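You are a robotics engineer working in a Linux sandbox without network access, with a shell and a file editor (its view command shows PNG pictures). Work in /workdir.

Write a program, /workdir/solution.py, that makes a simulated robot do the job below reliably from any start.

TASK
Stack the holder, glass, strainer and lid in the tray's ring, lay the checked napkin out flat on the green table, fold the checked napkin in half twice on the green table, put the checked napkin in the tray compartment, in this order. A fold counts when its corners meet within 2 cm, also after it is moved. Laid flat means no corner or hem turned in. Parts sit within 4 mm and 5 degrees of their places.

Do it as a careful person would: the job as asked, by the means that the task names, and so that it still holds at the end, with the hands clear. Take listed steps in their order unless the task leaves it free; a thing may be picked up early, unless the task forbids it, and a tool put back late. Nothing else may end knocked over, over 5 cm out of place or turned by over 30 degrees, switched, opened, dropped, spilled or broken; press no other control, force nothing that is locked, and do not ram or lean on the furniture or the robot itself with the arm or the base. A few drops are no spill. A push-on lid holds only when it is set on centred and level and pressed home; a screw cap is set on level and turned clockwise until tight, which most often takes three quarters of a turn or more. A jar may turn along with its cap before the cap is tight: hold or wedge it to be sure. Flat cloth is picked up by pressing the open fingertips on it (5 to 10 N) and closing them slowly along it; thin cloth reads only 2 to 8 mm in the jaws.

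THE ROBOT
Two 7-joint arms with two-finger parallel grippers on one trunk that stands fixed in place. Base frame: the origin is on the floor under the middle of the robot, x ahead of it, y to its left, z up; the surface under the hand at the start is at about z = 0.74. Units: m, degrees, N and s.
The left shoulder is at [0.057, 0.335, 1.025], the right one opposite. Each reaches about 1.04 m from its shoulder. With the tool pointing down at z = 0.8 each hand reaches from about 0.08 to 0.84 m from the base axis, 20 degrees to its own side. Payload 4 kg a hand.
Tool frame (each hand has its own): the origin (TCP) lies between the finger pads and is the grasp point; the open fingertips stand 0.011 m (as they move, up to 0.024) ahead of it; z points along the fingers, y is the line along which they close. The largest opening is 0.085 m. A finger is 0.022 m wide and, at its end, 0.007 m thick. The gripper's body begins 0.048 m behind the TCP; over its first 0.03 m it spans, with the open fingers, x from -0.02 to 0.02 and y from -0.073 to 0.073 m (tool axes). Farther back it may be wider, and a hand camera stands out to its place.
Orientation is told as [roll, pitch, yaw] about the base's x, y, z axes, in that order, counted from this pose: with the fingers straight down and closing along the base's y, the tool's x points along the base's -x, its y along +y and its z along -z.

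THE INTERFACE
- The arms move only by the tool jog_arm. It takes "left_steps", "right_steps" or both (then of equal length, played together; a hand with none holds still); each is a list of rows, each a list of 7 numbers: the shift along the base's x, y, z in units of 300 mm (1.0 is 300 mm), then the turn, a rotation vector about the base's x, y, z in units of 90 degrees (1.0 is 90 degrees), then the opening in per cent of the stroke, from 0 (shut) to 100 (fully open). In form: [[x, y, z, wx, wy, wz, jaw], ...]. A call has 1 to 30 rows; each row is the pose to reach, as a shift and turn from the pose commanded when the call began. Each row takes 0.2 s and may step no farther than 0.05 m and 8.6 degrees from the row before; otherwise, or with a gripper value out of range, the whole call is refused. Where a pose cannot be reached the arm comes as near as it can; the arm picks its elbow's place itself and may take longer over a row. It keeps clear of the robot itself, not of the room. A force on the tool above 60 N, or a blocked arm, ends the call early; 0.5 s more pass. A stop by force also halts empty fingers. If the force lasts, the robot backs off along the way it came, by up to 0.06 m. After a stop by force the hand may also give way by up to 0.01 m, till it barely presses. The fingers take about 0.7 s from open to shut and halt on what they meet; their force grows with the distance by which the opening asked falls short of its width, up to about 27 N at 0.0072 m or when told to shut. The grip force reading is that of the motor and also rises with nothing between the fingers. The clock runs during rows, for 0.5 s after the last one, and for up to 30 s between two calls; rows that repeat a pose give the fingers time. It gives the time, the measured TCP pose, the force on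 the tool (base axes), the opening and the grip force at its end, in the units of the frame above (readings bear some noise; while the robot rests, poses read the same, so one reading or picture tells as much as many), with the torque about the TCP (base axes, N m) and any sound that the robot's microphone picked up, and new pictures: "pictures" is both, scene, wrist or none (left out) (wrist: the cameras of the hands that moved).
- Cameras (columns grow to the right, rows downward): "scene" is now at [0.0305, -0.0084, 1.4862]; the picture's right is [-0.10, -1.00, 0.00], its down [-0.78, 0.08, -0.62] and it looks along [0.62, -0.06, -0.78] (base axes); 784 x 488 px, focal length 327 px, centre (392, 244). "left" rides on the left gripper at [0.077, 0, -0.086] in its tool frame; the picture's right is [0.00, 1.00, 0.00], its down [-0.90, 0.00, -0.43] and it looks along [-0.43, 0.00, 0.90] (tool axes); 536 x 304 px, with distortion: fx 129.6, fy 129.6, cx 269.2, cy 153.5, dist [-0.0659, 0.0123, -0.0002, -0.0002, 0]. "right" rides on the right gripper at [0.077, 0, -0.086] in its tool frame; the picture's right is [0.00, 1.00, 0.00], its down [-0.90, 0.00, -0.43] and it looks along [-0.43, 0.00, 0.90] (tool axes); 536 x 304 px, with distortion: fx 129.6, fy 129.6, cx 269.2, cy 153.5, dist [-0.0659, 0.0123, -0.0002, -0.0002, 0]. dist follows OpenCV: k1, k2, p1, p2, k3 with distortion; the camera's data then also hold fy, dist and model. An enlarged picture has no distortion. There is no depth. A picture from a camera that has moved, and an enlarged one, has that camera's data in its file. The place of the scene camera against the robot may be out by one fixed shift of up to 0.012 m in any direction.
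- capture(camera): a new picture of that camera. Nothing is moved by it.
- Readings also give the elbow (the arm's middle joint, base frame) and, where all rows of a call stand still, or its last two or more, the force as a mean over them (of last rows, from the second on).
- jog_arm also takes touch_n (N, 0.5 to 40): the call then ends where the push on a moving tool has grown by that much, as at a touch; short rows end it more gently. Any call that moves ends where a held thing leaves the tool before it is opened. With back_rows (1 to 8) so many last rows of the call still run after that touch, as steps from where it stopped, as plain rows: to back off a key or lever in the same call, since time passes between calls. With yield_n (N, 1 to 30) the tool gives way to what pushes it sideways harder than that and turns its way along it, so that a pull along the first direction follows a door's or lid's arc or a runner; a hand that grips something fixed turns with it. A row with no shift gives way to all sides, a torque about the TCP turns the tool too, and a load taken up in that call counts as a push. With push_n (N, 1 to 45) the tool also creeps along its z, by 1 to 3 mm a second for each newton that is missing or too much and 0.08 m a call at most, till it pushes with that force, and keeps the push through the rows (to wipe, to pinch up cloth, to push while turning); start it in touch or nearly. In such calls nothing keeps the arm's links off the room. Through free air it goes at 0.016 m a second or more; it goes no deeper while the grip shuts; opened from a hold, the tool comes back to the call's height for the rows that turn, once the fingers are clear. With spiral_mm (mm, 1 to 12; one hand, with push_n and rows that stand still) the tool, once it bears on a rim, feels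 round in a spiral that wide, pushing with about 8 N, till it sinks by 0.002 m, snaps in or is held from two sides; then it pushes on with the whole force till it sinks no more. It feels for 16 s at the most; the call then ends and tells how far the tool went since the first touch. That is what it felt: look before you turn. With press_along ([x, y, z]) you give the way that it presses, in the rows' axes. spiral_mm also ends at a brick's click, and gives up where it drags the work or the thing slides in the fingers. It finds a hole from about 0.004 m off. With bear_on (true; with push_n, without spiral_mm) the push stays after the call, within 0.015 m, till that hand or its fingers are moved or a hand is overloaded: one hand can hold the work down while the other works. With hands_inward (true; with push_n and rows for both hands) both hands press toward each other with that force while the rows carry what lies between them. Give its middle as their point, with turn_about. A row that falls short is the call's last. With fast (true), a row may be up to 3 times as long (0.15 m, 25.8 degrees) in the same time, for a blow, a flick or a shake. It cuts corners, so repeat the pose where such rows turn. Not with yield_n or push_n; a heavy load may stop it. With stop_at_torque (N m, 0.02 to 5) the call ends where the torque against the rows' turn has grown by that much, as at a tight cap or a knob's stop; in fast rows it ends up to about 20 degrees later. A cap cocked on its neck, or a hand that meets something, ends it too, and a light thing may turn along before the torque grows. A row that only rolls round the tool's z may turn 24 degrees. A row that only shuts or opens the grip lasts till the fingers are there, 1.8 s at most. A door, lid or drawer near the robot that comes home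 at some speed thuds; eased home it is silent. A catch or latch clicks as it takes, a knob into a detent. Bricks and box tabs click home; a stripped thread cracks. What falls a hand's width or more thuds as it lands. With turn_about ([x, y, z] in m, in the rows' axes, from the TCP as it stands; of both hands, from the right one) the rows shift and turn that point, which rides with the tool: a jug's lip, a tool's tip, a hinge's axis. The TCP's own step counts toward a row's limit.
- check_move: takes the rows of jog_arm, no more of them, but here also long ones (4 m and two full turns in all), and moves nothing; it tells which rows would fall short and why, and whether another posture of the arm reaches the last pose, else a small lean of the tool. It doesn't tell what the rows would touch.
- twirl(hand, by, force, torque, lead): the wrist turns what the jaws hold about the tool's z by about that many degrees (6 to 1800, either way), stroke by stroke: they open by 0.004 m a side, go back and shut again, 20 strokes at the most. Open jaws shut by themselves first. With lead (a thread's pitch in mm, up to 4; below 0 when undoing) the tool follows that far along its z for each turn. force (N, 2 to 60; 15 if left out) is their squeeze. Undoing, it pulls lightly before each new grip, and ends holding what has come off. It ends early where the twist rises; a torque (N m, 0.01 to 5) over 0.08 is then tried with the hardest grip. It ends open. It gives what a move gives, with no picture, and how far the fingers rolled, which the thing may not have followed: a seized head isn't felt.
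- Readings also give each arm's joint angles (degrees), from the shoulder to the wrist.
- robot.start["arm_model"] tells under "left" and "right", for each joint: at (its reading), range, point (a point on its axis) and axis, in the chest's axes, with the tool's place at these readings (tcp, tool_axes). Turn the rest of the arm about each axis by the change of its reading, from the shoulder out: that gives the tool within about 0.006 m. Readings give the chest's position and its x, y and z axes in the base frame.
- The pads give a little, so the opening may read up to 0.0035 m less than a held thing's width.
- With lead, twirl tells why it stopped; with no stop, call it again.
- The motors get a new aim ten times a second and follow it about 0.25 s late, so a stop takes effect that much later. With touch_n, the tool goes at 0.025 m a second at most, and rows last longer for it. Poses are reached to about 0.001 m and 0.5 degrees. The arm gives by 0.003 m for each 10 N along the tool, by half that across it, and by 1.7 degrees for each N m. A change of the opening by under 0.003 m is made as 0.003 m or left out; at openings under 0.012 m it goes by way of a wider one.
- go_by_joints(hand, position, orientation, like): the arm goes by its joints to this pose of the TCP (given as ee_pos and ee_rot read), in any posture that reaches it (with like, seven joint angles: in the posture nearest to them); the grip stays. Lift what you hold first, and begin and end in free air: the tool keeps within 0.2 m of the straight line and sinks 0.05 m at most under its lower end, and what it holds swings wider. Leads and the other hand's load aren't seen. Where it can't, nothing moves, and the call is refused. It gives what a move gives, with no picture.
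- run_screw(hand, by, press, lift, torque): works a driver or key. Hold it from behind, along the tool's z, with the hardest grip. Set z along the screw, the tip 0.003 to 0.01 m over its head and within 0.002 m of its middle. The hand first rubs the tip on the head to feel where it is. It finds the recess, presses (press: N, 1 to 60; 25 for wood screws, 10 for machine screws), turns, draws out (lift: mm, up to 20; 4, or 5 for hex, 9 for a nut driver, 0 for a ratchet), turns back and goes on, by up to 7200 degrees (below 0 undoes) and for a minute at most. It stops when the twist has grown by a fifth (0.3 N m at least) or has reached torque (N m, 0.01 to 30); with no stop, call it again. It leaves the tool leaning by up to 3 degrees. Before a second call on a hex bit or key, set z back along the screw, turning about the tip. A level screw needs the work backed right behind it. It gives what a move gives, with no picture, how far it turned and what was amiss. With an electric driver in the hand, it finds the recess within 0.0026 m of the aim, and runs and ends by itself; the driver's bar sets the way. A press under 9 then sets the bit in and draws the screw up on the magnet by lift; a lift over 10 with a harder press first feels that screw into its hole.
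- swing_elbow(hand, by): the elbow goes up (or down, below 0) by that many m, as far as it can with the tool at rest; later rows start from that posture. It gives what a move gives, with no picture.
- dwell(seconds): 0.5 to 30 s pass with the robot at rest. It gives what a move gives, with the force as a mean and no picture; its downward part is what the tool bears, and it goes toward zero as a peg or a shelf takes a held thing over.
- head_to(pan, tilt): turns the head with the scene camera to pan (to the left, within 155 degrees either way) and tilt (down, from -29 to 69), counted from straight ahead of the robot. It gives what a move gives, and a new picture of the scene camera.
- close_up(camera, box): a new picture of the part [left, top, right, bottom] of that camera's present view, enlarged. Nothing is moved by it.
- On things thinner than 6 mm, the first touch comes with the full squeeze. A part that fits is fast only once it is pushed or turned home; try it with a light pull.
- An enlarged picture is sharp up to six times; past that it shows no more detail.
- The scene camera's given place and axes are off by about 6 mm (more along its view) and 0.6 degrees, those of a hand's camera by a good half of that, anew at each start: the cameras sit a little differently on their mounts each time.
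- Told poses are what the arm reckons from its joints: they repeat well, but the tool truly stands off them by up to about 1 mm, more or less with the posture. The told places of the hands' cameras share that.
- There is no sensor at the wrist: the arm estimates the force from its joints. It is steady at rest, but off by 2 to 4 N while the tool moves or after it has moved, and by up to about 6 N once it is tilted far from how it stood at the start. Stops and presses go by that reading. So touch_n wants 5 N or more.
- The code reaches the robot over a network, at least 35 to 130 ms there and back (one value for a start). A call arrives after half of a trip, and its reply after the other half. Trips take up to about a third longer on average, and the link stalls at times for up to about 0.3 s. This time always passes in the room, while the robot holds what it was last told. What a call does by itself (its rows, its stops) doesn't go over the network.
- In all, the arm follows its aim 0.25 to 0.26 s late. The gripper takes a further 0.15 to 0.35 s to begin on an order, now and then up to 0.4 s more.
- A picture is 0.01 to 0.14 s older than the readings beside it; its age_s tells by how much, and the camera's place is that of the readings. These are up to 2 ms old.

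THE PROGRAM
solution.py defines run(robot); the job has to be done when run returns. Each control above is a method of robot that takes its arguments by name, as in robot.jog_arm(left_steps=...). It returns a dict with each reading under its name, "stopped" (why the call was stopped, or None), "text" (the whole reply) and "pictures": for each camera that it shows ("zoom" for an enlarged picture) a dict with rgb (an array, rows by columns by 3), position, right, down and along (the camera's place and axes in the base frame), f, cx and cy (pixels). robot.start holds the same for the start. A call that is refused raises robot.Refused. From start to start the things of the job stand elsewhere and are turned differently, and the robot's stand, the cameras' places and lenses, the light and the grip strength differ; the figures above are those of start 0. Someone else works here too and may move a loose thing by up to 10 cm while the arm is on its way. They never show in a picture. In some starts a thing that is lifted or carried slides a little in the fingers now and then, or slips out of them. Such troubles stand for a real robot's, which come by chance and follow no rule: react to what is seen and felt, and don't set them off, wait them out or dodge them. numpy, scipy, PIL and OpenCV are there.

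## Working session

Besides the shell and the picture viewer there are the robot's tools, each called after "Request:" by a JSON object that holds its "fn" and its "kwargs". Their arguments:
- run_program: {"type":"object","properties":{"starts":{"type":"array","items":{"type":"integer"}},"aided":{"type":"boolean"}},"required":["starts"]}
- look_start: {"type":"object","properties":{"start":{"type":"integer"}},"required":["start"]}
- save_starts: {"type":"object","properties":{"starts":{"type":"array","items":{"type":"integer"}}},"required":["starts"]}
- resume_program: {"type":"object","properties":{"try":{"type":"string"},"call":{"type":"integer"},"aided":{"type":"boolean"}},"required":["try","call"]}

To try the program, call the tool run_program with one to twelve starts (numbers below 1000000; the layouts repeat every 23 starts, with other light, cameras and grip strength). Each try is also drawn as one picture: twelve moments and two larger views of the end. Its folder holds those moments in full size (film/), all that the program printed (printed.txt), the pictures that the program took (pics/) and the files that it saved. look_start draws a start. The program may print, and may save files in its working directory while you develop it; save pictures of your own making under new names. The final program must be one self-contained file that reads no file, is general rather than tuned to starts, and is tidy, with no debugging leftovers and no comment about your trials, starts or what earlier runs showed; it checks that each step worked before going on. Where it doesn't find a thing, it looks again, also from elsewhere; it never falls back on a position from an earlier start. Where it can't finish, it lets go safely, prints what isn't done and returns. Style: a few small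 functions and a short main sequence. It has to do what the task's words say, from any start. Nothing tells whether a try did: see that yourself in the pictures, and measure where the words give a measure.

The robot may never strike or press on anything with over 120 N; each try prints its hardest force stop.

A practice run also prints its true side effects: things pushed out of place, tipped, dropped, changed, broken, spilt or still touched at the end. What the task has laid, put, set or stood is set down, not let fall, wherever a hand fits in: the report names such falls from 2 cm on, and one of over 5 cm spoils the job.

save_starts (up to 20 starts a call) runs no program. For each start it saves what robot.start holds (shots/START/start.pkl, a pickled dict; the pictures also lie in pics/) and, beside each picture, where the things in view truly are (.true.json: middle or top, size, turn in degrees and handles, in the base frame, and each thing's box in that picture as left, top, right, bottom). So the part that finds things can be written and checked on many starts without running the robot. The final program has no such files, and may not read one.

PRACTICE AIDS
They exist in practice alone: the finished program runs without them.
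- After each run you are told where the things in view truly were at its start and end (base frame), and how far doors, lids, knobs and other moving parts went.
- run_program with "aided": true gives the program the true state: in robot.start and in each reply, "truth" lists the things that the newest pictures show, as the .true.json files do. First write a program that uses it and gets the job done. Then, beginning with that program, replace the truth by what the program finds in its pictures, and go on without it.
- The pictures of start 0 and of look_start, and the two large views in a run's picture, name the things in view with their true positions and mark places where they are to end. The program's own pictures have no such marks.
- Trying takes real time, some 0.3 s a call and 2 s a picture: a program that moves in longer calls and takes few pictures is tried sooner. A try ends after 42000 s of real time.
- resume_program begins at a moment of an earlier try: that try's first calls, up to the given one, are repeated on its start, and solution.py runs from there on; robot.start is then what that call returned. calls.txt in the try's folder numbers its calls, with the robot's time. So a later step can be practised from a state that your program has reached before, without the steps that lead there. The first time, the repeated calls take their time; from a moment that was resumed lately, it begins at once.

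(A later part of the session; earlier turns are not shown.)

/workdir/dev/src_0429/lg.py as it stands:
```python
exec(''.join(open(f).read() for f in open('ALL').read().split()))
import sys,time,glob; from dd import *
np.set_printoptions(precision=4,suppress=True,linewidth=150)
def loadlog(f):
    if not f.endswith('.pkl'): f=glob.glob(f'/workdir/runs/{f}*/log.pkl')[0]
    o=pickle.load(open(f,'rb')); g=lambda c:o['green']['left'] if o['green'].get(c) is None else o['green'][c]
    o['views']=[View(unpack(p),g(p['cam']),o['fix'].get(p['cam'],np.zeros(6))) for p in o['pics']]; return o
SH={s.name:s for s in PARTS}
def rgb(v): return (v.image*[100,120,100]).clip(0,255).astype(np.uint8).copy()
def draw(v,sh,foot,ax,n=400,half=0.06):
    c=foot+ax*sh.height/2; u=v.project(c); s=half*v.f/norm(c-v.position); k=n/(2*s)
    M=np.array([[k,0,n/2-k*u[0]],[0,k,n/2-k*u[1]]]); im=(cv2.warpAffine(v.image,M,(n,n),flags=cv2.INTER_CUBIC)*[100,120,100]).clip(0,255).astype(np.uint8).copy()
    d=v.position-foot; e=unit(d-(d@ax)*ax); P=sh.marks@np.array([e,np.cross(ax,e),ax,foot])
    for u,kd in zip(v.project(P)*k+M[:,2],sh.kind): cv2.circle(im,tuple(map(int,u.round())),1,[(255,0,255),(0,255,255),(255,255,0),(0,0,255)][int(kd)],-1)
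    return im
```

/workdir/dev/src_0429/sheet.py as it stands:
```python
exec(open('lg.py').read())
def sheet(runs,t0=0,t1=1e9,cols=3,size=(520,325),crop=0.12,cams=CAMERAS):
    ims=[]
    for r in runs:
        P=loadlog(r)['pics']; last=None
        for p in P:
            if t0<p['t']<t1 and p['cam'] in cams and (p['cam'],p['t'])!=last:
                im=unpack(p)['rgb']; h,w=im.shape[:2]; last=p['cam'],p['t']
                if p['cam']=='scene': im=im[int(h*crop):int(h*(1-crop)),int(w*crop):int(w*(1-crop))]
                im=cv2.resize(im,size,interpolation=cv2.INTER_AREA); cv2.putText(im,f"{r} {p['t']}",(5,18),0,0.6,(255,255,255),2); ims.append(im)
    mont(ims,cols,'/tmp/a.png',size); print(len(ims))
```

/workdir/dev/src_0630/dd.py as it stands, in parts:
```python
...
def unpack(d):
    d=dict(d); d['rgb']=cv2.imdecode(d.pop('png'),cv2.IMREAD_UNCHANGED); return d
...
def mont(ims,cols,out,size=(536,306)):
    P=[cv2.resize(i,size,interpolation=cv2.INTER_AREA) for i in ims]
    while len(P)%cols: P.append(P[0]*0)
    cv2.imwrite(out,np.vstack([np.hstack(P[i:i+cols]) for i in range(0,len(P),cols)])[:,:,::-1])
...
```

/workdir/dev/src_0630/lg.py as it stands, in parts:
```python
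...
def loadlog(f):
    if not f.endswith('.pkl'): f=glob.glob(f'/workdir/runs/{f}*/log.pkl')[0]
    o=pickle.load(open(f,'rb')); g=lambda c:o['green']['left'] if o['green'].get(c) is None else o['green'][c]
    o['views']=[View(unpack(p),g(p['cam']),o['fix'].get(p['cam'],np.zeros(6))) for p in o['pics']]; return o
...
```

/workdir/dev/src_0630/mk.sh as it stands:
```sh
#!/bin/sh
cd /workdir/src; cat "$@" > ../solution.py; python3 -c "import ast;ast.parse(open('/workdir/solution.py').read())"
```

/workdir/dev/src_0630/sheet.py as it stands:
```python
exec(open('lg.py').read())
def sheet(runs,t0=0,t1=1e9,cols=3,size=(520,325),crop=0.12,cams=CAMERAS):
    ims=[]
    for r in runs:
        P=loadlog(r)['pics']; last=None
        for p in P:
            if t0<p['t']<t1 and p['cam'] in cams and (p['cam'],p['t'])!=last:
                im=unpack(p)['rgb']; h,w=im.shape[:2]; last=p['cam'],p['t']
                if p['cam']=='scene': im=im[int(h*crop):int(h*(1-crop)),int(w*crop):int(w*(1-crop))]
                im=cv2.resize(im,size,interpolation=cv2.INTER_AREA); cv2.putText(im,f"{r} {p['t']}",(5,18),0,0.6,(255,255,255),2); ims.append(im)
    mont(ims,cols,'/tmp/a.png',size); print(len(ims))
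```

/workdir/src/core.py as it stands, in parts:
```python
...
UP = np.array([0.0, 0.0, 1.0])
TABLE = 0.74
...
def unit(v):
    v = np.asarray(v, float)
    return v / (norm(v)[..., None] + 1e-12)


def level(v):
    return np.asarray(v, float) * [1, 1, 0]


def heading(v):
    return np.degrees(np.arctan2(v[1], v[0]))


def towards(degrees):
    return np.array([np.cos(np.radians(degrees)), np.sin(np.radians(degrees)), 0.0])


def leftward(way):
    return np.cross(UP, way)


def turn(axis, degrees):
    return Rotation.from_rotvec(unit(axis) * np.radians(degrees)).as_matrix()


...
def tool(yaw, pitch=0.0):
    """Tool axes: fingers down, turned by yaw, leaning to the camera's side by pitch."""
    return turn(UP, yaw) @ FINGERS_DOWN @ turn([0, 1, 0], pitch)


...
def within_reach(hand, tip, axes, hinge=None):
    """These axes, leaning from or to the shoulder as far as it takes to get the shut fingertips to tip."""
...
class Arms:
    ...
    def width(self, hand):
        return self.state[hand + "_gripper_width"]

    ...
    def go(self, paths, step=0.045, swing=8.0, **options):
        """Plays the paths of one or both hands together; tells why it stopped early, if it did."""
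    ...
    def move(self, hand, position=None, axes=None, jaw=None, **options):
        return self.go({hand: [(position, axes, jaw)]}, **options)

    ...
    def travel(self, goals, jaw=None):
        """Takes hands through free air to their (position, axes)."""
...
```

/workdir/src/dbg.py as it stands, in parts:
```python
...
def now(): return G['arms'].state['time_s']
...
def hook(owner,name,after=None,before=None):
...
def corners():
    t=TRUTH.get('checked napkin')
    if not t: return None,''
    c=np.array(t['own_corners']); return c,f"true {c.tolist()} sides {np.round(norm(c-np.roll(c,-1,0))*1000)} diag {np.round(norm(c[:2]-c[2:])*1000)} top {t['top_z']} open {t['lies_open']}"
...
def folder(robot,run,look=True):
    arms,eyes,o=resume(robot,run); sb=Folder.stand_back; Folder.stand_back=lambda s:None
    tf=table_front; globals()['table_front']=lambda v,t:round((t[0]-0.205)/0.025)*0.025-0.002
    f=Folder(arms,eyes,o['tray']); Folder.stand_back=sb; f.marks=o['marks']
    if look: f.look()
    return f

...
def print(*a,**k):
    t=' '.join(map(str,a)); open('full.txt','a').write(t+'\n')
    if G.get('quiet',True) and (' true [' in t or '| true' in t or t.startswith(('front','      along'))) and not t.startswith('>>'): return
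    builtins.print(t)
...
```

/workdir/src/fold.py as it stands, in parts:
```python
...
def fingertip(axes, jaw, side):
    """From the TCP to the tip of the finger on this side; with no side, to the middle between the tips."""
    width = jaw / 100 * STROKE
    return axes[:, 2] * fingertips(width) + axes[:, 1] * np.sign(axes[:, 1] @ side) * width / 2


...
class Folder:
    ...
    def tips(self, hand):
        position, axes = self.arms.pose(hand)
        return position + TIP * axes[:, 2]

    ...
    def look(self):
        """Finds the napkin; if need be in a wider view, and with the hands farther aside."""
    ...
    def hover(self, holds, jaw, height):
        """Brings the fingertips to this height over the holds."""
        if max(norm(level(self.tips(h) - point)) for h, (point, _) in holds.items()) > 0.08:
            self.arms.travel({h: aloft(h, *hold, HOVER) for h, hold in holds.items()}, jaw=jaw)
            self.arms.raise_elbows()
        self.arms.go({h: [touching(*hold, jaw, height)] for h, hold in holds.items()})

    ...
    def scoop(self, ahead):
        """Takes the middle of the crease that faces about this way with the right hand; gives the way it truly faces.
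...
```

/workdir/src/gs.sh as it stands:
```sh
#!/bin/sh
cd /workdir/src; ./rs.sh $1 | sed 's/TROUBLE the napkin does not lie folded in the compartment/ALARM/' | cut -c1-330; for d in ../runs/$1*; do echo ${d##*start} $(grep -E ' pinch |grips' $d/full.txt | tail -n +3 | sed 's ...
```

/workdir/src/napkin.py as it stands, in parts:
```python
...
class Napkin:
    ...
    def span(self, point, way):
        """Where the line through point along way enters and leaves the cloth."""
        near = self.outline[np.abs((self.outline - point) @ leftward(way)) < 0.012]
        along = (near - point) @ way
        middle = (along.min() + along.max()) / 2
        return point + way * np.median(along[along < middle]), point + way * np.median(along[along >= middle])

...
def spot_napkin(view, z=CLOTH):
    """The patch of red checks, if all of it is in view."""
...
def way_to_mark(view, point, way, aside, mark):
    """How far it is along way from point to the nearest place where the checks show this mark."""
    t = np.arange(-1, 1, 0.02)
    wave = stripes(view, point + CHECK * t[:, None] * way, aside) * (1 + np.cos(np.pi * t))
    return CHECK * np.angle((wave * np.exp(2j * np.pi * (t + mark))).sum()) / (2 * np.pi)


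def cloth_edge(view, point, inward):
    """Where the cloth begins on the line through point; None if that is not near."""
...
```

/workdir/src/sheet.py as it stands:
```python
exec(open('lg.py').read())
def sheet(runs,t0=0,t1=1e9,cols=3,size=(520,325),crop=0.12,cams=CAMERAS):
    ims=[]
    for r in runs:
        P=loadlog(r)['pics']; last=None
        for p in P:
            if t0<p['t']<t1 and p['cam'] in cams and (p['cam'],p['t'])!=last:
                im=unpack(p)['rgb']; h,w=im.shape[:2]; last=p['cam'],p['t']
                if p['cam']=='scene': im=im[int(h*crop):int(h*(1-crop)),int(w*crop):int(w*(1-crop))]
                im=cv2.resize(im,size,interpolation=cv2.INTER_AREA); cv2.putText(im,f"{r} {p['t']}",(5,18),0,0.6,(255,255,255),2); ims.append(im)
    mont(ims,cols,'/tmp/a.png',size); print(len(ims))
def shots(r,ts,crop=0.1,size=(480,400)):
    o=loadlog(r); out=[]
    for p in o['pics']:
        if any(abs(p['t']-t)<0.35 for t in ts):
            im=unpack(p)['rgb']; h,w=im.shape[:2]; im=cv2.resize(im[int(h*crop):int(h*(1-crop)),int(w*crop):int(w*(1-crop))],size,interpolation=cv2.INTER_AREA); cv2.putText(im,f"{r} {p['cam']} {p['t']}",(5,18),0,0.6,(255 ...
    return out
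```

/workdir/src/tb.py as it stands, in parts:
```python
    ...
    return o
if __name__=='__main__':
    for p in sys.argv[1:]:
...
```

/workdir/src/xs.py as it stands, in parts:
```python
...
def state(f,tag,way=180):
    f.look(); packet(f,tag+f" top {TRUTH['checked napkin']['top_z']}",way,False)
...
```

View /tmp/a.png

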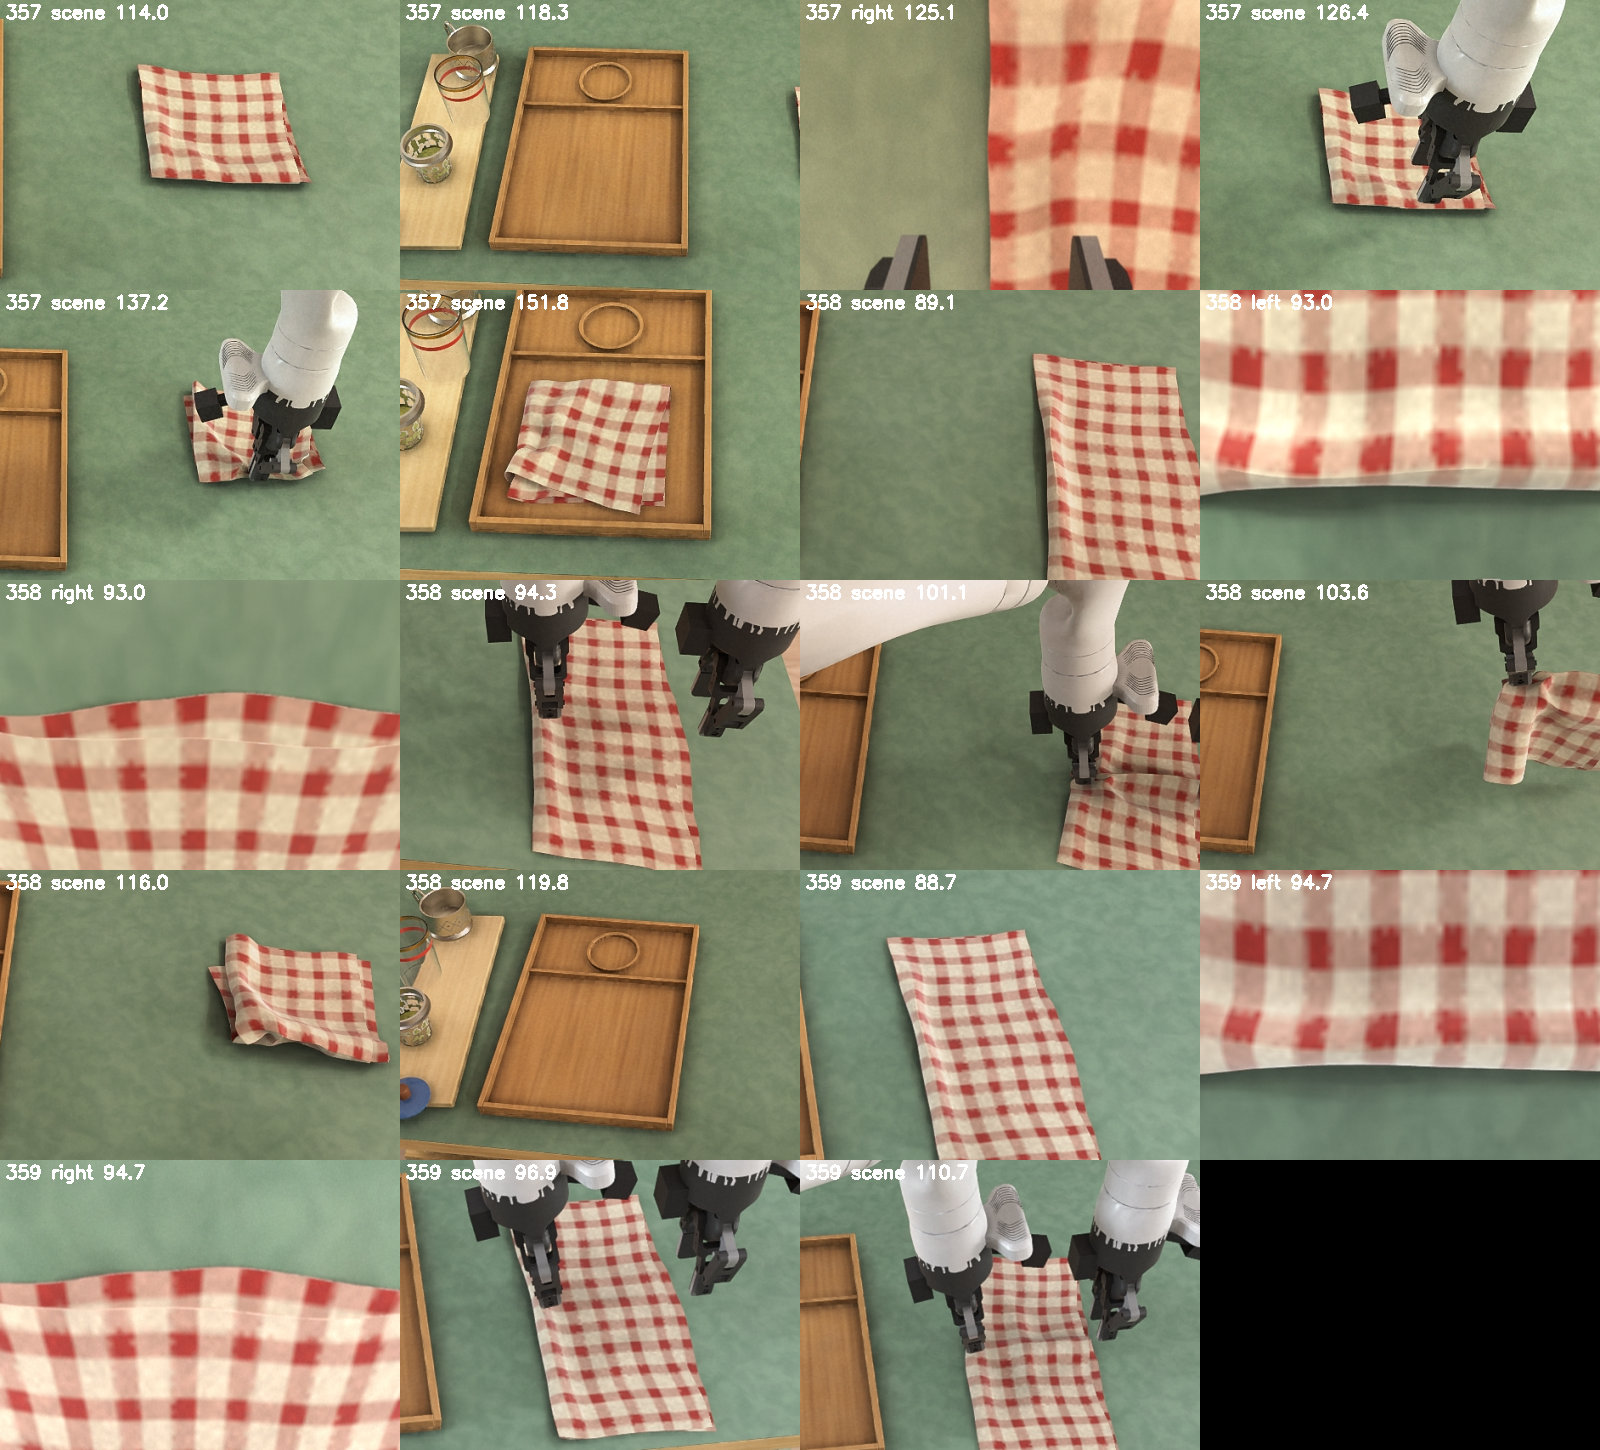

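```bash
cd /workdir/src; cat > sq.py <<'EOF'
from sheet import *
import re
def scoops(pat):
  for d in sorted(glob.glob(f'/workdir/runs/{pat}*')):
    r=d.split('/')[-1]
    try: txt=open(d+'/full.txt').read(); o=loadlog(r)
    except Exception: continue
    m=re.search(r'([\d.]+) == fold_again done',txt); s=re.search(r'>> scooped: .*c1-c0 (\[.*?\]) c2-c0 (\[.*?\])',txt); f=re.search(r'>> fold_again: .*c1-c0 (\[.*?\]) c2-c0 (\[.*?\])',txt)
    if not(m and s): continue
    t=float(m[1]); k=[i for i,p in enumerate(o['pics']) if p['t']>t and p['cam']!='scene'][0]; v=o['views'][k]
    ks=[i for i,p in enumerate(o['pics']) if abs(p['t']-t)<0.06 and p['cam']=='scene'][-1]; n=spot_napkin(o['views'][ks])
    if n is None: continue
    ahead=max(-leftward(unit(np.roll(n.corners,-1,0)-n.corners)),key=lambda u:u@towards(180)); e=n.span(n.centre,ahead)[1]; e=cloth_edge(v,e,-ahead)
    if e is None: continue
    z=o['pics'][ks]['truth']['checked napkin']['top_z']
    ph=[]
    for dd in (0.022,0.05,0.09):
        p=e-dd*ahead+UP*(0.006 if dd<0.03 else 0.003)+0.025*leftward(ahead)
        w=way_to_mark(v if dd<0.06 else o['views'][ks],p,-ahead,-leftward(ahead),0); ph.append((dd+w)*1000)
    ph=[(x-ph[0]+14.5)%29.1-14.5+ph[0] for x in ph]
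    tr=re.findall(r'trace [\d.]+ \[\((.*?)\), \((.*?)\)\]',txt[m.end():])[:4]; h=1 if o['pics'][k]['cam']=='right' else 0
    yield r,o['pics'][k]['cam'],o['marks'][1],round(z*1000-740),np.round(ph,1).tolist(),(np.array(eval(s[1]))-eval(f[1]))[:2].tolist(),(np.array(eval(s[2]))-eval(f[2]))[:2].tolist(),' | '.join(x[h].split(',',1)[1].replace(',','') for x in tr)
if __name__=='__main__':
    for p in sys.argv[1:]:
        for x in scoops(p): print(*x)
EOF
python3 sq.py 094 095 096
```

```text
094_start301 left -0.19 20 [35.5, 33.6, 34.0] [-23, 5] [-4, 3]  226 2 6 7.0 |  137 1 6 5.4 |  82 0 3 5.0 |  31 22 1 5.2
094_start302 left -0.19 19 [35.3, 35.6, 41.7] [2, 1] [2, -1]  225 2 9 6.8 |  132 0 7 5.2 |  27 33 2 8.0
094_start306 left -0.19 16 [34.4, 33.8, 34.9] [0, 1] [-1, 0]  218 2 8 6.7 |  156 0 7 5.4 |  66 6 5 5.2 |  62 5 2 4.9
094_start307 left -0.19 22 [34.0, 32.9, 32.4] [2, 1] [1, 0]  220 2 8 5.9 |  156 1 6 5.0 |  84 4 5 4.6 |  84 4 2 4.8
094_start311 left -0.19 24 [34.3, 33.4, 33.0] [2, 2] [0, 1]  232 2 8 6.8 |  137 2 6 5.4 |  87 4 6 5.2 |  84 2 4 5.2
094_start312 left -0.19 24 [7.7, 5.6, 5.3] [1, 1] [0, 0]  220 2 7 6.9 |  156 1 3 5.7 |  60 5 6 5.9 |  60 5 4 6.1
094_start313 left -0.19 24 [34.6, 32.3, 33.2] [-20, 0] [0, 1]  232 2 8 7.4 |  131 1 6 6.0 |  36 14 6 5.9 |  32 30 2 5.6
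094_start314 left -0.19 30 [8.2, 8.8, 15.6] [-2, 1] [-1, 2]  229 1 5 6.2 |  157 0 2 4.9 |  65 4 8 5.0 |  23 40 4 5.4
094_start315 left -0.19 19 [34.7, 33.6, 33.7] [-14, 6] [0, 3]  229 2 5 6.7 |  152 1 4 5.4 |  112 11 6 6.0 |  35 13 3 6.5
094_start317 left -0.19 15 [34.0, 33.4, 33.1] [-2, 3] [0, 0]  227 2 6 7.5 |  132 1 5 6.4 |  76 5 5 6.2 |  76 4 2 6.0
095_start324 right -0.19 53 [18.0, 8.0, 10.5] [-1, 6] [-1, -1]  229 2 7 2.5 |  136 3 6 1.3 |  119 16 7 2.2 |  81 35 5 3.8
095_start325 right -0.19 16 [36.1, 34.1, 34.3] [-1, 0] [-1, 0]  236 3 11 2.6 |  144 3 6 1.2 |  96 11 11 3.0 |  72 18 9 4.9
095_start329 right -0.19 16 [34.7, 34.6, 34.4] [1, 1] [1, 1]  228 3 9 2.4 |  129 0 5 1.3 |  79 7 8 1.9 |  73 4 4 1.9
095_start330 right -0.19 16 [34.6, 34.2, 38.6] [0, 1] [0, -1]  227 3 9 2.7 |  160 2 4 1.6 |  85 1 4 2.2 |  32 22 0 2.6
095_start331 right -0.19 15 [35.2, 34.3, 36.9] [-3, 1] [0, 0]  224 2 8 2.6 |  116 0 3 1.0 |  80 4 8 1.7 |  32 29 5 1.6
095_start334 right -0.19 17 [34.4, 33.9, 36.0] [0, 2] [0, 1]  228 2 11 2.5 |  152 2 5 1.5 |  63 8 9 1.8 |  53 4 5 1.7
095_start336 right -0.19 14 [34.3, 34.3, 29.6] [-27, -10] [-18, -8]  224 3 12 2.8 |  140 4 7 2.0 |  99 5 8 2.6 |  23 23 4 3.4
095_start337 right -0.19 19 [35.8, 33.4, 34.3] [-2, 2] [1, 1]  227 3 8 2.5 |  150 1 3 1.2 |  56 5 9 1.4 |  56 5 4 1.5
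095_start338 right -0.19 21 [34.5, 33.4, 37.4] [-2, 2] [-1, 0]  227 2 11 2.5 |  148 0 3 1.2 |  73 5 10 1.7 |  28 32 5 1.7
096_start346 right -0.19 14 [35.0, 34.7, 31.1] [1, 2] [1, 0]  232 2 11 2.9 |  136 1 7 1.6 |  87 0 9 2.1 |  32 18 3 2.3
096_start347 right -0.19 15 [34.9, 34.0, 34.0] [-1, 1] [0, 1]  230 2 10 3.1 |  152 1 5 2.3 |  59 4 8 2.3 |  27 29 4 2.5
096_start348 right -0.19 17 [35.5, 34.6, 32.0] [-1, 1] [0, 0]  231 3 10 2.6 |  151 3 6 1.3 |  121 11 8 2.4 |  80 27 7 4.1
096_start352 right -0.19 16 [34.7, 33.5, 33.1] [-2, 3] [1, 0]  236 2 10 2.3 |  139 2 5 1.0 |  77 5 9 1.4 |  71 3 5 1.9
096_start353 right -0.19 16 [34.4, 34.1, 34.6] [0, 0] [0, 0]  224 2 9 2.6 |  155 0 5 1.5 |  60 4 10 1.6 |  28 45 8 1.6
096_start354 right -0.19 17 [34.8, 34.6, 38.8] [-2, 3] [-1, 1]  224 3 10 2.6 |  156 0 4 1.7 |  54 2 8 1.8 |  27 45 3 2.1
096_start357 right -0.19 14 [34.4, 34.1, 31.2] [-21, -8] [1, 0]  229 3 10 2.8 |  132 2 5 1.6 |  92 5 9 2.9 |  27 18 8 5.8
096_start360 right -0.19 16 [34.6, 34.2, 36.0] [1, 0] [1, 0]  224 2 6 2.6 |  128 0 4 1.1 |  83 4 8 1.8 |  32 26 3 1.9
096_start361 right -0.19 18 [34.8, 33.8, 34.0] [-1, 2] [-1, 1]  238 2 10 2.6 |  155 0 6 1.4 |  63 3 7 1.4 |  33 27 2 1.5
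096_start363 right -0.19 16 [34.2, 33.9, 32.5] [2, 2] [1, 1]  227 2 8 2.1 |  137 2 4 0.5 |  101 4 7 1.3 |  31 30 3 1.1
```

```bash
cd /workdir; grep -l "def filming" -r src dev runs/08[7-9]* 2>/dev/null | head; ls runs/096_start357; grep -n "" runs/096_start357/calls.txt | tail -22 | cut -c1-120; f=$(grep -l "def filming" -r src dev runs/08[7-9]* 2>/dev/null | head -1); [ -n "$f" ] && grep -A14 "def filming" $f
```

```text
runs/087_start198/solution.py
runs/089_start231/solution.py
runs/089_start232/solution.py
runs/089_start233/solution.py
runs/089_start237/solution.py
runs/089_start238/solution.py
runs/089_start239/solution.py
runs/089_start242/solution.py
runs/089_start243/solution.py
runs/089_start244/solution.py
calls.txt
film
film.png
full.txt
log.pkl
pics
printed.txt
solution.py
84:84 114.1 s close_up
85:85 116.6 s jog_arm
86:86 118.3 s swing_elbow
87:87 118.3 s close_up
88:88 123.2 s jog_arm
89:89 124.0 s jog_arm
90:90 125.1 s jog_arm
91:91 125.2 s close_up
92:92 126.4 s jog_arm
93:93 126.5 s close_up
94:94 127.5 s jog_arm
95:95 129.0 s jog_arm
96:96 130.5 s jog_arm
97:97 131.4 s jog_arm
98:98 137.2 s jog_arm
99:99 137.2 s close_up
100:100 143.8 s jog_arm
101:101 144.6 s jog_arm
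102:102 146.3 s jog_arm
103:103 147.4 s jog_arm
104:104 151.8 s jog_arm
105:105 151.8 s close_up
def filming(f,edge):
    f.arms.travel({'right':(level(edge)+[0,-0.14,0.90],tool(-270,-50))},jaw=100); f.arms.move('right',level(edge)+[0,-0.14,0.805])
    def after(r,a,paths,*x,**k):
        if G.get('trace') and paths: f.eyes.look('right',level(edge)+[0.015,0,0.75],0.035); c,_=corners(); print('   c',None if c is None else np.round((c[[0,3,2,1],:2]-G['c'][[0,3,2,1],:2])*1000).astype(int).T.tolist())
    hook(Arms,'go',after)
def scoop2(f,ahead,stages,inside=0.018,force=8):
    """stages: lists of (inner finger shift, jaw, roll)"""
    A=f.arms; corners=f.napkin.corners
    ahead=max(-leftward(unit(np.roll(corners,-1,0)-corners)),key=lambda o:o@ahead)
    edge,axes=f.napkin.span(f.napkin.centre,ahead)[1],tool(heading(ahead)+90)
    axes=within_reach('left',edge+0.04*UP,axes,ahead)
    f.hover({'left':(edge,axes)},50,0.81); edge=cloth_edge(f.eyes.look('left',edge,0.05),edge,-ahead)
    def pose(inner,jaw,roll):
        x=turn(leftward(ahead),roll)@axes; w=jaw/100*STROKE; y=x[:,1]*np.sign(x[:,1]@ahead)
        return inner+y*w/2-x[:,2]*fingertips(w),x,jaw
```

```bash
cd /workdir/src; cat >> xs.py <<'EOF'
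def filming(f):
    G['c']=corners()[0]; edge=f.napkin.span(f.napkin.centre,towards(180))[1]
    f.arms.travel({'left':(level(edge)+[0,0.17,0.90],tool(-90,-50))},jaw=100); f.arms.move('left',level(edge)+[0,0.17,0.805])
    def after(r,a,paths,*x,**k):
        if 'right' in paths and f.tips('right')[2]<0.775:
            f.eyes.look('left',level(edge)+[0.02,0,0.75],0.035); f.eyes.look('scene',level(edge)+[0.06,0,0.75],0.11); c,_=corners()
            print('##',now(),round(a.jaw['right']),round(a.width('right')*1e4),round(a.state['right_gripper_force']),np.round(a.state['right_force']),None if c is None else np.round((c[[0,3,2,1],:2]-G['c'][[0,3,2,1],:2])*1000).astype(int).T.tolist())
    hook(Arms,'go',after)
EOF
cat > xr.py <<'EOF'
def dev(robot):
    G['loud']=1; f=folder(robot,'096_start357',False); f.stand_back=lambda:None; f.arms.jaw.update(left=30,right=30); f.look(); filming(f)
    f.scoop(towards(180))
EOF
./mk.sh $(cat ALL) dbg.py lay.py xs.py xr.py
```

```text
(no output)
```

Request:
{"fn": "resume_program", "kwargs": {"try": "096_start357", "call": 87, "aided": true}}

```text
start 357: the program ran to its end; ended at 148 s after 31 calls; force stops 0; side effects: tea napkin is still touched; picture: runs/097_start357/film.png
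truly, at the start (base frame, m): glass holder middle [0.774, 0.299, 0.781], turned 52.0 degrees; tea glass middle [0.666, 0.276, 0.795], turned 157.0 degrees; tea strainer middle [0.568, 0.302, 0.783], turned -88.0 degrees; strainer lid middle [0.478, 0.36, 0.763], turned 128.0 degrees; checked napkin middle [0.677, -0.258, 0.752], its own corners [[0.564, -0.18, 0.74], [0.504, -0.352, 0.741], [0.796, -0.327, 0.741], [0.849, -0.158, 0.741]], 57% lying open; green table top [0.765, 0.01, 0.74], turned -90.0 degrees; tray compartment top [0.578, 0.095, 0.746], turned -90.0 degrees; narrow board middle [0.623, 0.304, 0.746], turned -88.0 degrees; tea tray middle [0.63, 0.095, 0.75], turned -90.0 degrees
truly, at the end (base frame, m): glass holder middle [0.774, 0.299, 0.781], turned 52.0 degrees; tea glass middle [0.666, 0.276, 0.795], turned 157.0 degrees; tea strainer middle [0.568, 0.302, 0.783], turned -88.0 degrees; strainer lid middle [0.478, 0.36, 0.763], turned 128.0 degrees; checked napkin middle [0.662, -0.254, 0.743], its own corners [[0.735, -0.323, 0.741], [0.729, -0.331, 0.747], [0.735, -0.327, 0.744], [0.739, -0.33, 0.741]], 25% lying open; tray compartment top [0.578, 0.095, 0.746], turned -90.0 degrees; tea tray middle [0.63, 0.095, 0.75], turned -90.0 degrees; narrow board middle [0.623, 0.304, 0.746], turned -88.0 degrees
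## 136.9 42 357 0 [-2. -0. -0.] [[0, 0, 0, 0], [0, 0, 0, 0]]
## 139.1 26 229 3 [-8. -1. 10.] [[-1, 0, 0, -3], [0, 0, 0, 1]]
## 140.7 18 132 3 [-4.  0.  5.] [[0, 1, 1, -7], [0, 1, 0, 1]]
## 142.3 10 88 8 [-3.  2.  8.] [[4, 6, 5, -4], [1, 3, 2, 2]]
## 148.2 0 88 8 [-2.  1.  4.] [[4, 6, 5, -5], [1, 3, 2, 2]]
```

```bash
cd /workdir/src; cat > fl.py <<'EOF'
from sheet import *
def film(runs,cams=('left','scene'),size=(320,230)):
    rows=[]
    for r in runs:
        o=loadlog(r); ts=sorted({p['t'] for p in o['pics'] if p['cam']=='left'})
        for cam in cams:
            ims=[]
            for t in ts:
                p=[p for p in o['pics'] if p['cam']==cam and p['t']==t][0]; im=unpack(p)['rgb']; h,w=im.shape[:2]; im=cv2.resize(im[:,int(w*.1):int(w*.9)],size,interpolation=cv2.INTER_AREA); cv2.putText(im,f"{r[:3]} {t}",(5,18),0,0.6,(255,255,255),2); ims.append(im)
            rows.append(ims)
    n=max(map(len,rows)); mont([im for r in rows for im in r+[r[0]*0]*(n-len(r))],n,'/tmp/a.png',size)
if __name__=='__main__': film(sys.argv[1:])
EOF
python3 fl.py 097
```

```text
(no output)
```

View /tmp/a.png

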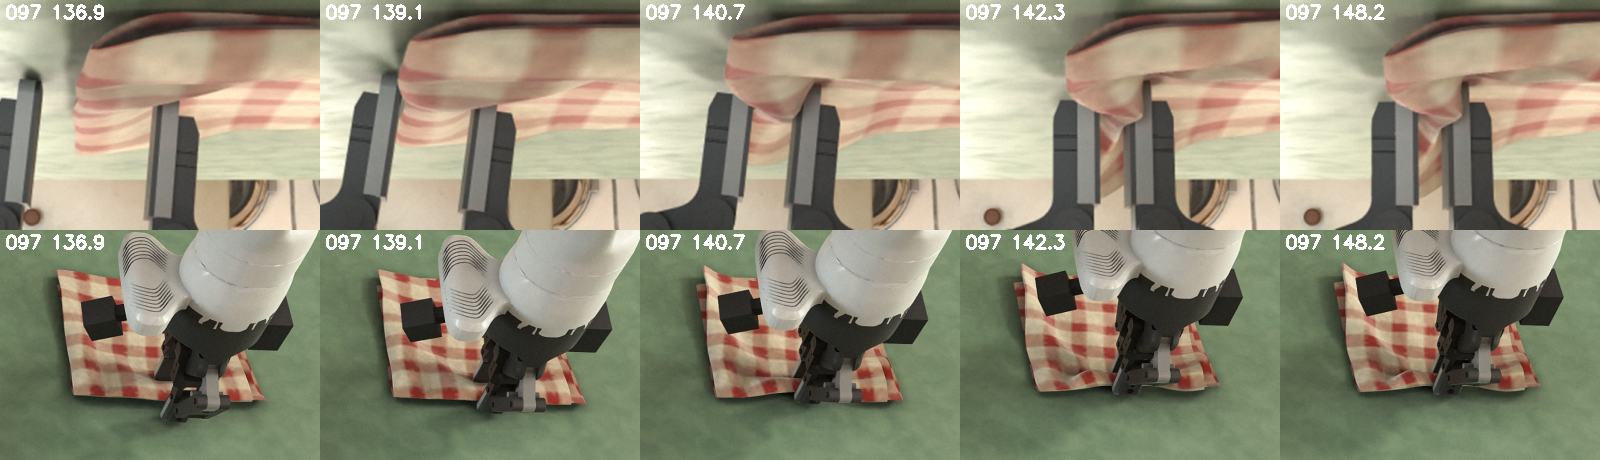

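```bash
cd /workdir/runs; awk '/^def scoop2/{f=1} f' 089_start231/solution.py | cut -c1-260; grep -h "^## " 089_start2*/full.txt | grep -v layout | cut -c1-110 | sort | awk '{print}' | grep -vE "fold2" | head -60
```

```text
def scoop2(f,ahead,stages,inside=0.018,force=8):
    """stages: lists of (inner finger shift, jaw, roll)"""
    A=f.arms; corners=f.napkin.corners
    ahead=max(-leftward(unit(np.roll(corners,-1,0)-corners)),key=lambda o:o@ahead)
    edge,axes=f.napkin.span(f.napkin.centre,ahead)[1],tool(heading(ahead)+90)
    axes=within_reach('left',edge+0.04*UP,axes,ahead)
    f.hover({'left':(edge,axes)},50,0.81); edge=cloth_edge(f.eyes.look('left',edge,0.05),edge,-ahead)
    def pose(inner,jaw,roll):
        x=turn(leftward(ahead),roll)@axes; w=jaw/100*STROKE; y=x[:,1]*np.sign(x[:,1]@ahead)
        return inner+y*w/2-x[:,2]*fingertips(w),x,jaw
    def inner():
        p,x=A.pose('left'); w=A.jaw['left']/100*STROKE; return p+x[:,2]*fingertips(w)-x[:,1]*np.sign(x[:,1]@ahead)*w/2
    s0=stages[0][0]; at=level(edge)-inside*ahead; G['trace']=True
    A.go({'left':[pose(at+UP*0.775,*s0[1:])]}); off=max(0,A.state['left_force'][2])
    A.go({'left':[pose(at+UP*(TABLE+0.007),*s0[1:])]},step=0.021)
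    for st in stages:
        z=inner()[2]
        A.go({'left':[pose(at+UP*z-ahead*s/1000+0.001*(k%2==0)*leftward(ahead),j,r) for k,(s,j,r) in enumerate(st)]},push_n=force+off,press_along=[0,0,-1])
    A.go({'left':[(A.pose('left')[0]+0.003*UP,),(None,None,0)]}); G['trace']=False
    return ahead
SCOOPS={
 'A':(20,[[(0,34,0)]*2+[(3,34,0),(6,34,0),(9,34,0),(12,34,0)],[(12,26,0)]*2,[(12,18,0)]*2,[(12,10,0)]*2]),
 'B':(36,[[(0,58,4.5)]*3+[(0,50,5.2),(0,42,6),(0,34,7.2),(0,26,9)],[(0,18,11)]*2]),
 'C':(24,[[(0,42,6)]*3+[(0,34,7.2),(0,26,9)],[(0,18,6)]*2,[(0,10,0)]*2]),
 'D':(22,[[(0,34,8)]*2+[(3,34,8),(6,34,8)],[(6,26,9)]*2,[(6,18,11)]*2,[(6,10,11)]*2])}
def trial(f,name,last):
    A=f.arms; c0,_=corners(); inside,stages=SCOOPS[name]
    try: ahead=scoop2(f,towards(180),stages,inside/1000)
    except Slipped: ahead=towards(180); G['trace']=False
    w,g=A.width('left'),A.state['left_gripper_force']
    if w>0.0008:
        try:
            if last: f.tow(ahead); f.middle=on_tray(f.tray,COMPARTMENT+0.012*UP); f.park['left']=f.middle+[-0.05,0.3,0.22],tool(-255)
            else:
                ax=turn(leftward(ahead),15)@tool(heading(ahead)+90); t=f.tips('left')
                A.go({'left':[aloft('left',t+0.02*ahead,ax,TABLE+0.015),aloft('left',t+0.04*ahead,ax,TABLE+0.018)]},step=0.015); f.let_go(ahead,['left'])
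        except Slipped: name+=' SLIP'; f.let_go(ahead,['left'])
    else: f.let_go(np.zeros(3),['left'])
    f.look(); c,_=corners()
    print(f"## scoop {name} w {w*1e4:.0f}@{g:.0f} moved {np.round((c-c0)[[0,3,2,1]]@ahead*1000).astype(int).tolist()} share {f.napkin.share*4:.2f} top {TRUTH['checked napkin']['top_z']} max {round(max(norm(p-q) for p in c for q in c)*1000)}")
def dev(robot):
    v=pick([7,8,9,12,2,1,13,3,14,15,16,18],mode=['in5','in8','rot'],first=[0,1,2,3]); tracer()
    f=cloth_only(robot); f.lay_flat(); f.fold_once(); ta,sw=f.take_across,f.swing
    if v['mode']=='rot':
        def s2(st,pull=0.0):
            if pull: sw(st[:1],pull=pull); f.pitches=(18,2); return sw([st[1]]*2,pull=1e-6)
            return sw(st)
        f.swing=s2
    else:
        f.take_across=lambda e,m,i,p,j,fm:ta(e,m,(0.004,0.0055 if v['mode']=='in5' else 0.008),(14,4),j,fm)
        f.swing=lambda st,pull=0.0:sw(st,pull=pull/3)
    try: f.fold_again()
    finally: packet(f,'fold2',180,False)
    for k in range(4): trial(f,'ABCD'[(v['first']+k)%4],k==3)
    packet(f,'final',85,False)
## final along [-5, -3, -29] lat [-3, 5, 10] max 31
## final along [0, -1, -60] lat [0, 14, -5] max 62
## final along [1, -2, -22] lat [-2, -2, 0] max 24
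## final along [10, 7, 8] lat [6, 15, 11] max 16
## final along [2, -2, -2] lat [5, 15, 16] max 17
## final along [2, 9, 9] lat [-2, 9, 8] max 18
## final along [3, 3, -33] lat [-1, 12, 4] max 37
## final along [3, 5, 7] lat [0, 12, 11] max 14
## final along [5, 2, -9] lat [1, 7, 6] max 15
## final along [6, 7, 6] lat [1, 15, 13] max 16
## final along [7, 3, 6] lat [0, 7, 7] max 10
## final along [8, 5, -13] lat [1, 8, 7] max 22
## scoop A w 147@0 moved [-5, -5, -7, -5] share 0.99 top 0.772 max 16
## scoop A w 20@15 moved [138, 142, 128, 105] share 1.09 top 0.772 max 37
## scoop A w 25@32 moved [172, 175, 159, 129] share 1.06 top 0.773 max 62
## scoop A w 27@20 moved [121, 126, 116, 87] share 1.01 top 0.771 max 31
## scoop A w 32@28 moved [27, 28, 28, 29] share 1.02 top 0.762 max 16
## scoop A w 37@18 moved [23, 24, 26, 26] share 1.03 top 0.756 max 20
## scoop A w 37@19 moved [22, 22, 24, 23] share 1.00 top 0.756 max 16
## scoop A w 38@16 moved [23, 23, 25, 25] share 1.03 top 0.756 max 17
## scoop A w 40@19 moved [28, 28, 29, 25] share 1.00 top 0.763 max 17
## scoop A w 41@20 moved [18, 19, 22, 19] share 1.02 top 0.756 max 18
## scoop A w 72@3 moved [23, 23, 26, 26] share 1.01 top 0.755 max 12
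## scoop A w 88@0 moved [-4, -4, -1, 2] share 1.00 top 0.759 max 9
## scoop B w 112@32 moved [17, 17, 19, 27] share 1.04 top 0.763 max 14
## scoop B w 115@20 moved [28, 42, 29, 12] share 1.06 top 0.767 max 22
## scoop B w 117@23 moved [21, 21, 23, 39] share 1.01 top 0.764 max 14
## scoop B w 120@20 moved [18, 19, 21, 30] share 1.03 top 0.762 max 12
## scoop B w 23@40 moved [36, 39, 43, 56] share 0.96 top 0.771 max 17
## scoop B w 28@40 moved [20, 21, 23, 22] share 1.01 top 0.757 max 11
## scoop B w 28@42 moved [94, 103, 92, 96] share 1.06 top 0.762 max 16
## scoop B w 30@27 moved [19, 20, 21, 22] share 1.01 top 0.755 max 14
## scoop B w 32@24 moved [22, 22, 23, 22] share 1.02 top 0.754 max 14
## scoop B w 39@9 moved [27, 26, 27, 28] share 1.04 top 0.756 max 20
## scoop B w 46@6 moved [36, 41, 33, 38] share 1.06 top 0.761 max 14
## scoop B w 48@3 moved [20, 21, 22, 21] share 1.02 top 0.756 max 18
## scoop C w 25@31 moved [36, 38, 39, 49] share 1.01 top 0.765 max 20
## scoop C w 27@11 moved [31, 33, 35, 34] share 1.00 top 0.763 max 16
## scoop C w 28@24 moved [214, 221, 223, 205] share 1.05 top 0.776 max 24
## scoop C w 32@26 moved [27, 29, 32, 32] share 1.01 top 0.762 max 16
## scoop C w 33@27 moved [34, 35, 35, 35] share 1.01 top 0.755 max 13
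## scoop C w 36@17 moved [176, 173, 160, 159] share 1.06 top 0.763 max 17
## scoop C w 56@5 moved [36, 37, 40, 44] share 1.01 top 0.759 max 14
## scoop C w 75@4 moved [37, 36, 38, 42] share 1.01 top 0.758 max 18
## scoop C w 77@2 moved [25, 25, 34, 32] share 1.02 top 0.757 max 18
## scoop C w 84@2 moved [32, 34, 35, 46] share 1.00 top 0.764 max 22
## scoop C w 85@3 moved [24, 30, 31, 32] share 1.04 top 0.767 max 18
## scoop C w 88@4 moved [29, 28, 33, 34] share 1.00 top 0.755 max 12
## scoop D w 23@26 moved [50, 54, 56, 54] share 0.97 top 0.776 max 16
## scoop D w 28@32 moved [41, 40, 40, 60] share 0.99 top 0.767 max 39
## scoop D w 30@28 moved [23, 37, 25, 30] share 1.04 top 0.76 max 10
## scoop D w 31@12 moved [51, 60, 48, 46] share 1.06 top 0.764 max 16
## scoop D w 32@20 moved [21, 22, 24, 23] share 1.03 top 0.757 max 18
## scoop D w 32@26 moved [27, 28, 29, 27] share 1.02 top 0.761 max 17
## scoop D w 36@12 moved [23, 25, 25, 41] share 1.00 top 0.764 max 20
## scoop D w 38@9 moved [93, 101, 90, 81] share 1.06 top 0.767 max 15
## scoop D w 69@3 moved [40, 42, 42, 48] share 0.99 top 0.767 max 27
## scoop D w 75@4 moved [45, 48, 49, 54] share 0.97 top 0.764 max 22
## scoop D w 80@2 moved [25, 24, 31, 30] share 1.03 top 0.757 max 21
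## scoop D w 92@0 moved [-8, -8, -7, -8] share 1.01 top 0.756 max 7
```

```bash
cd /workdir/src; cat >> xs.py <<'EOF'
def scoop3(f,inside,stages,force=8,lift=3,h='right'):
    """stages: lists of (inner finger shift, jaw, roll)"""
    A=f.arms; corners=f.napkin.corners
    ahead=max(-leftward(unit(np.roll(corners,-1,0)-corners)),key=lambda o:o@towards(180))
    edge,axes=f.napkin.span(f.napkin.centre,ahead)[1],tool(heading(ahead)+90)
    axes=within_reach(h,edge+0.04*UP,axes,ahead)
    f.hover({h:(edge,axes)},50,0.81); edge=cloth_edge(f.eyes.look(h,edge,0.05),edge,-ahead)
    def pose(inner,jaw,roll):
        x=turn(leftward(ahead),roll)@axes; return inner-fingertip(x,jaw,-ahead),x,jaw
    def inner():
        p,x=A.pose(h); return p+fingertip(x,A.jaw[h],-ahead)
    s0=stages[0][0]; at=level(edge)-inside/1000*ahead
    A.go({h:[pose(at+UP*0.785,*s0[1:])]}); off=max(0,A.state[h+'_force'][2])
    A.go({h:[pose(at+UP*(TABLE+0.007),*s0[1:])]},step=0.021)
    for st in stages:
        z=inner()[2]
        with suppress(Slipped): A.go({h:[pose(at+UP*z-ahead*s/1000+0.001*(k%2==0)*leftward(ahead),j,r) for k,(s,j,r) in enumerate(st)]},push_n=force+off,press_along=[0,0,-1])
    with suppress(Slipped): A.go({h:[(A.pose(h)[0]+lift/1000*UP,),(None,None,0)]})
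    return ahead
def which(V):
    import glob
    done=''.join(open(p).read() for p in glob.glob('/workdir/runs/09[7-9]*/printed.txt')+glob.glob('/workdir/runs/1*/printed.txt'))
    k=next(k for k in V if f'VARIANT {k} ' not in done); print('## VARIANT',k,'.'); return V[k]
EOF
cat > xr.py <<'EOF'
C=[[(0,42,6)]*3+[(0,34,7.2),(0,26,9)],[(0,18,6)]*2,[(0,10,0)]*2]
V={'in19':(19,C,8,8),'in29':(29,C,8,8),
   'low':(24,[[(0,42,4)]*3+[(0,34,5),(0,26,6)],[(0,18,6)]*2,[(0,10,3)]*2],14,10),
   'back':(22,[[(0,42,6)]*3+[(1.5,34,7.2),(3,26,9)],[(5,18,6)]*2,[(7,10,0)]*2],8,8)}
def dev(robot):
    G['loud']=1; v=which(V); f=folder(robot,'096_start357',False); f.stand_back=lambda:None; f.arms.jaw.update(left=30,right=30); f.look(); filming(f)
    scoop3(f,*v)
EOF
./mk.sh $(cat ALL) dbg.py lay.py xs.py xr.py
```

```text
(no output)
```

Request:
{"fn": "resume_program", "kwargs": {"try": "096_start357", "call": 87, "aided": true}}

```text
start 357: the program ran to its end; ended at 146 s after 29 calls; force stops 0; side effects: tea napkin is still touched; picture: runs/098_start357/film.png
truly, at the start (base frame, m): glass holder middle [0.774, 0.299, 0.781], turned 52.0 degrees; tea glass middle [0.666, 0.276, 0.795], turned 157.0 degrees; tea strainer middle [0.568, 0.302, 0.783], turned -88.0 degrees; strainer lid middle [0.478, 0.36, 0.763], turned 128.0 degrees; checked napkin middle [0.677, -0.258, 0.752], its own corners [[0.564, -0.18, 0.74], [0.504, -0.352, 0.741], [0.796, -0.327, 0.741], [0.849, -0.158, 0.741]], 57% lying open; green table top [0.765, 0.01, 0.74], turned -90.0 degrees; tray compartment top [0.578, 0.095, 0.746], turned -90.0 degrees; narrow board middle [0.623, 0.304, 0.746], turned -88.0 degrees; tea tray middle [0.63, 0.095, 0.75], turned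 -90.0 degrees
truly, at the end (base frame, m): glass holder middle [0.774, 0.299, 0.781], turned 52.0 degrees; tea glass middle [0.666, 0.276, 0.795], turned 157.0 degrees; tea strainer middle [0.568, 0.302, 0.783], turned -88.0 degrees; strainer lid middle [0.478, 0.36, 0.763], turned 128.0 degrees; checked napkin middle [0.657, -0.254, 0.743], its own corners [[0.729, -0.324, 0.741], [0.732, -0.331, 0.747], [0.729, -0.329, 0.743], [0.732, -0.332, 0.741]], 26% lying open; tray compartment top [0.578, 0.095, 0.746], turned -90.0 degrees; tea tray middle [0.63, 0.095, 0.75], turned -90.0 degrees; narrow board middle [0.623, 0.304, 0.746], turned -88.0 degrees
## VARIANT in19 .
## 139.4 42 357 0 [-2. -0.  0.] [[0, 0, 0, 0], [0, 0, 0, 0]]
## 141.1 26 229 2 [-8.  0. 10.] [[-1, 0, 0, -2], [0, 0, 0, 1]]
## 142.8 18 141 0 [-2.  2.  4.] [[-1, 1, 0, 0], [0, 1, 0, 2]]
## 144.4 10 84 3 [-0.  0.  8.] [[-1, 0, 0, -1], [0, 1, 0, 2]]
## 145.9 0 27 40 [-1.  0. -0.] [[-2, -1, -1, -2], [0, 1, 0, 2]]
```

Request:
{"fn": "resume_program", "kwargs": {"try": "096_start357", "call": 87, "aided": true}}

```text
start 357: the program ran to its end; ended at 144 s after 29 calls; force stops 0; side effects: tea napkin is still touched; picture: runs/099_start357/film.png
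truly, at the start (base frame, m): glass holder middle [0.774, 0.299, 0.781], turned 52.0 degrees; tea glass middle [0.666, 0.276, 0.795], turned 157.0 degrees; tea strainer middle [0.568, 0.302, 0.783], turned -88.0 degrees; strainer lid middle [0.478, 0.36, 0.763], turned 128.0 degrees; checked napkin middle [0.677, -0.258, 0.752], its own corners [[0.564, -0.18, 0.74], [0.504, -0.352, 0.741], [0.796, -0.327, 0.741], [0.849, -0.158, 0.741]], 57% lying open; green table top [0.765, 0.01, 0.74], turned -90.0 degrees; tray compartment top [0.578, 0.095, 0.746], turned -90.0 degrees; narrow board middle [0.623, 0.304, 0.746], turned -88.0 degrees; tea tray middle [0.63, 0.095, 0.75], turned -90.0 degrees
truly, at the end (base frame, m): glass holder middle [0.774, 0.299, 0.781], turned 52.0 degrees; tea glass middle [0.666, 0.276, 0.795], turned 157.0 degrees; tea strainer middle [0.568, 0.302, 0.783], turned -88.0 degrees; strainer lid middle [0.478, 0.36, 0.763], turned 128.0 degrees; checked napkin middle [0.66, -0.255, 0.744], its own corners [[0.732, -0.324, 0.741], [0.733, -0.332, 0.746], [0.732, -0.329, 0.743], [0.735, -0.332, 0.741]], 24% lying open; tray compartment top [0.578, 0.095, 0.746], turned -90.0 degrees; tea tray middle [0.63, 0.095, 0.75], turned -90.0 degrees; narrow board middle [0.623, 0.304, 0.746], turned -88.0 degrees
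## VARIANT in29 .
## 136.7 42 357 0 [-1. -0. -0.] [[0, 0, 0, 0], [0, 0, 0, 0]]
## 138.4 26 229 2 [-7. -1.  9.] [[0, 0, 0, -1], [0, 0, 0, 1]]
## 140.0 18 137 4 [-5. -1.  6.] [[0, 1, 0, -3], [0, 0, 0, 1]]
## 141.6 10 124 20 [-4. -1.  9.] [[1, 2, 2, -1], [0, 1, 0, 1]]
## 143.6 0 105 39 [-2.  1. -1.] [[1, 2, 2, -1], [0, 1, 0, 1]]
```

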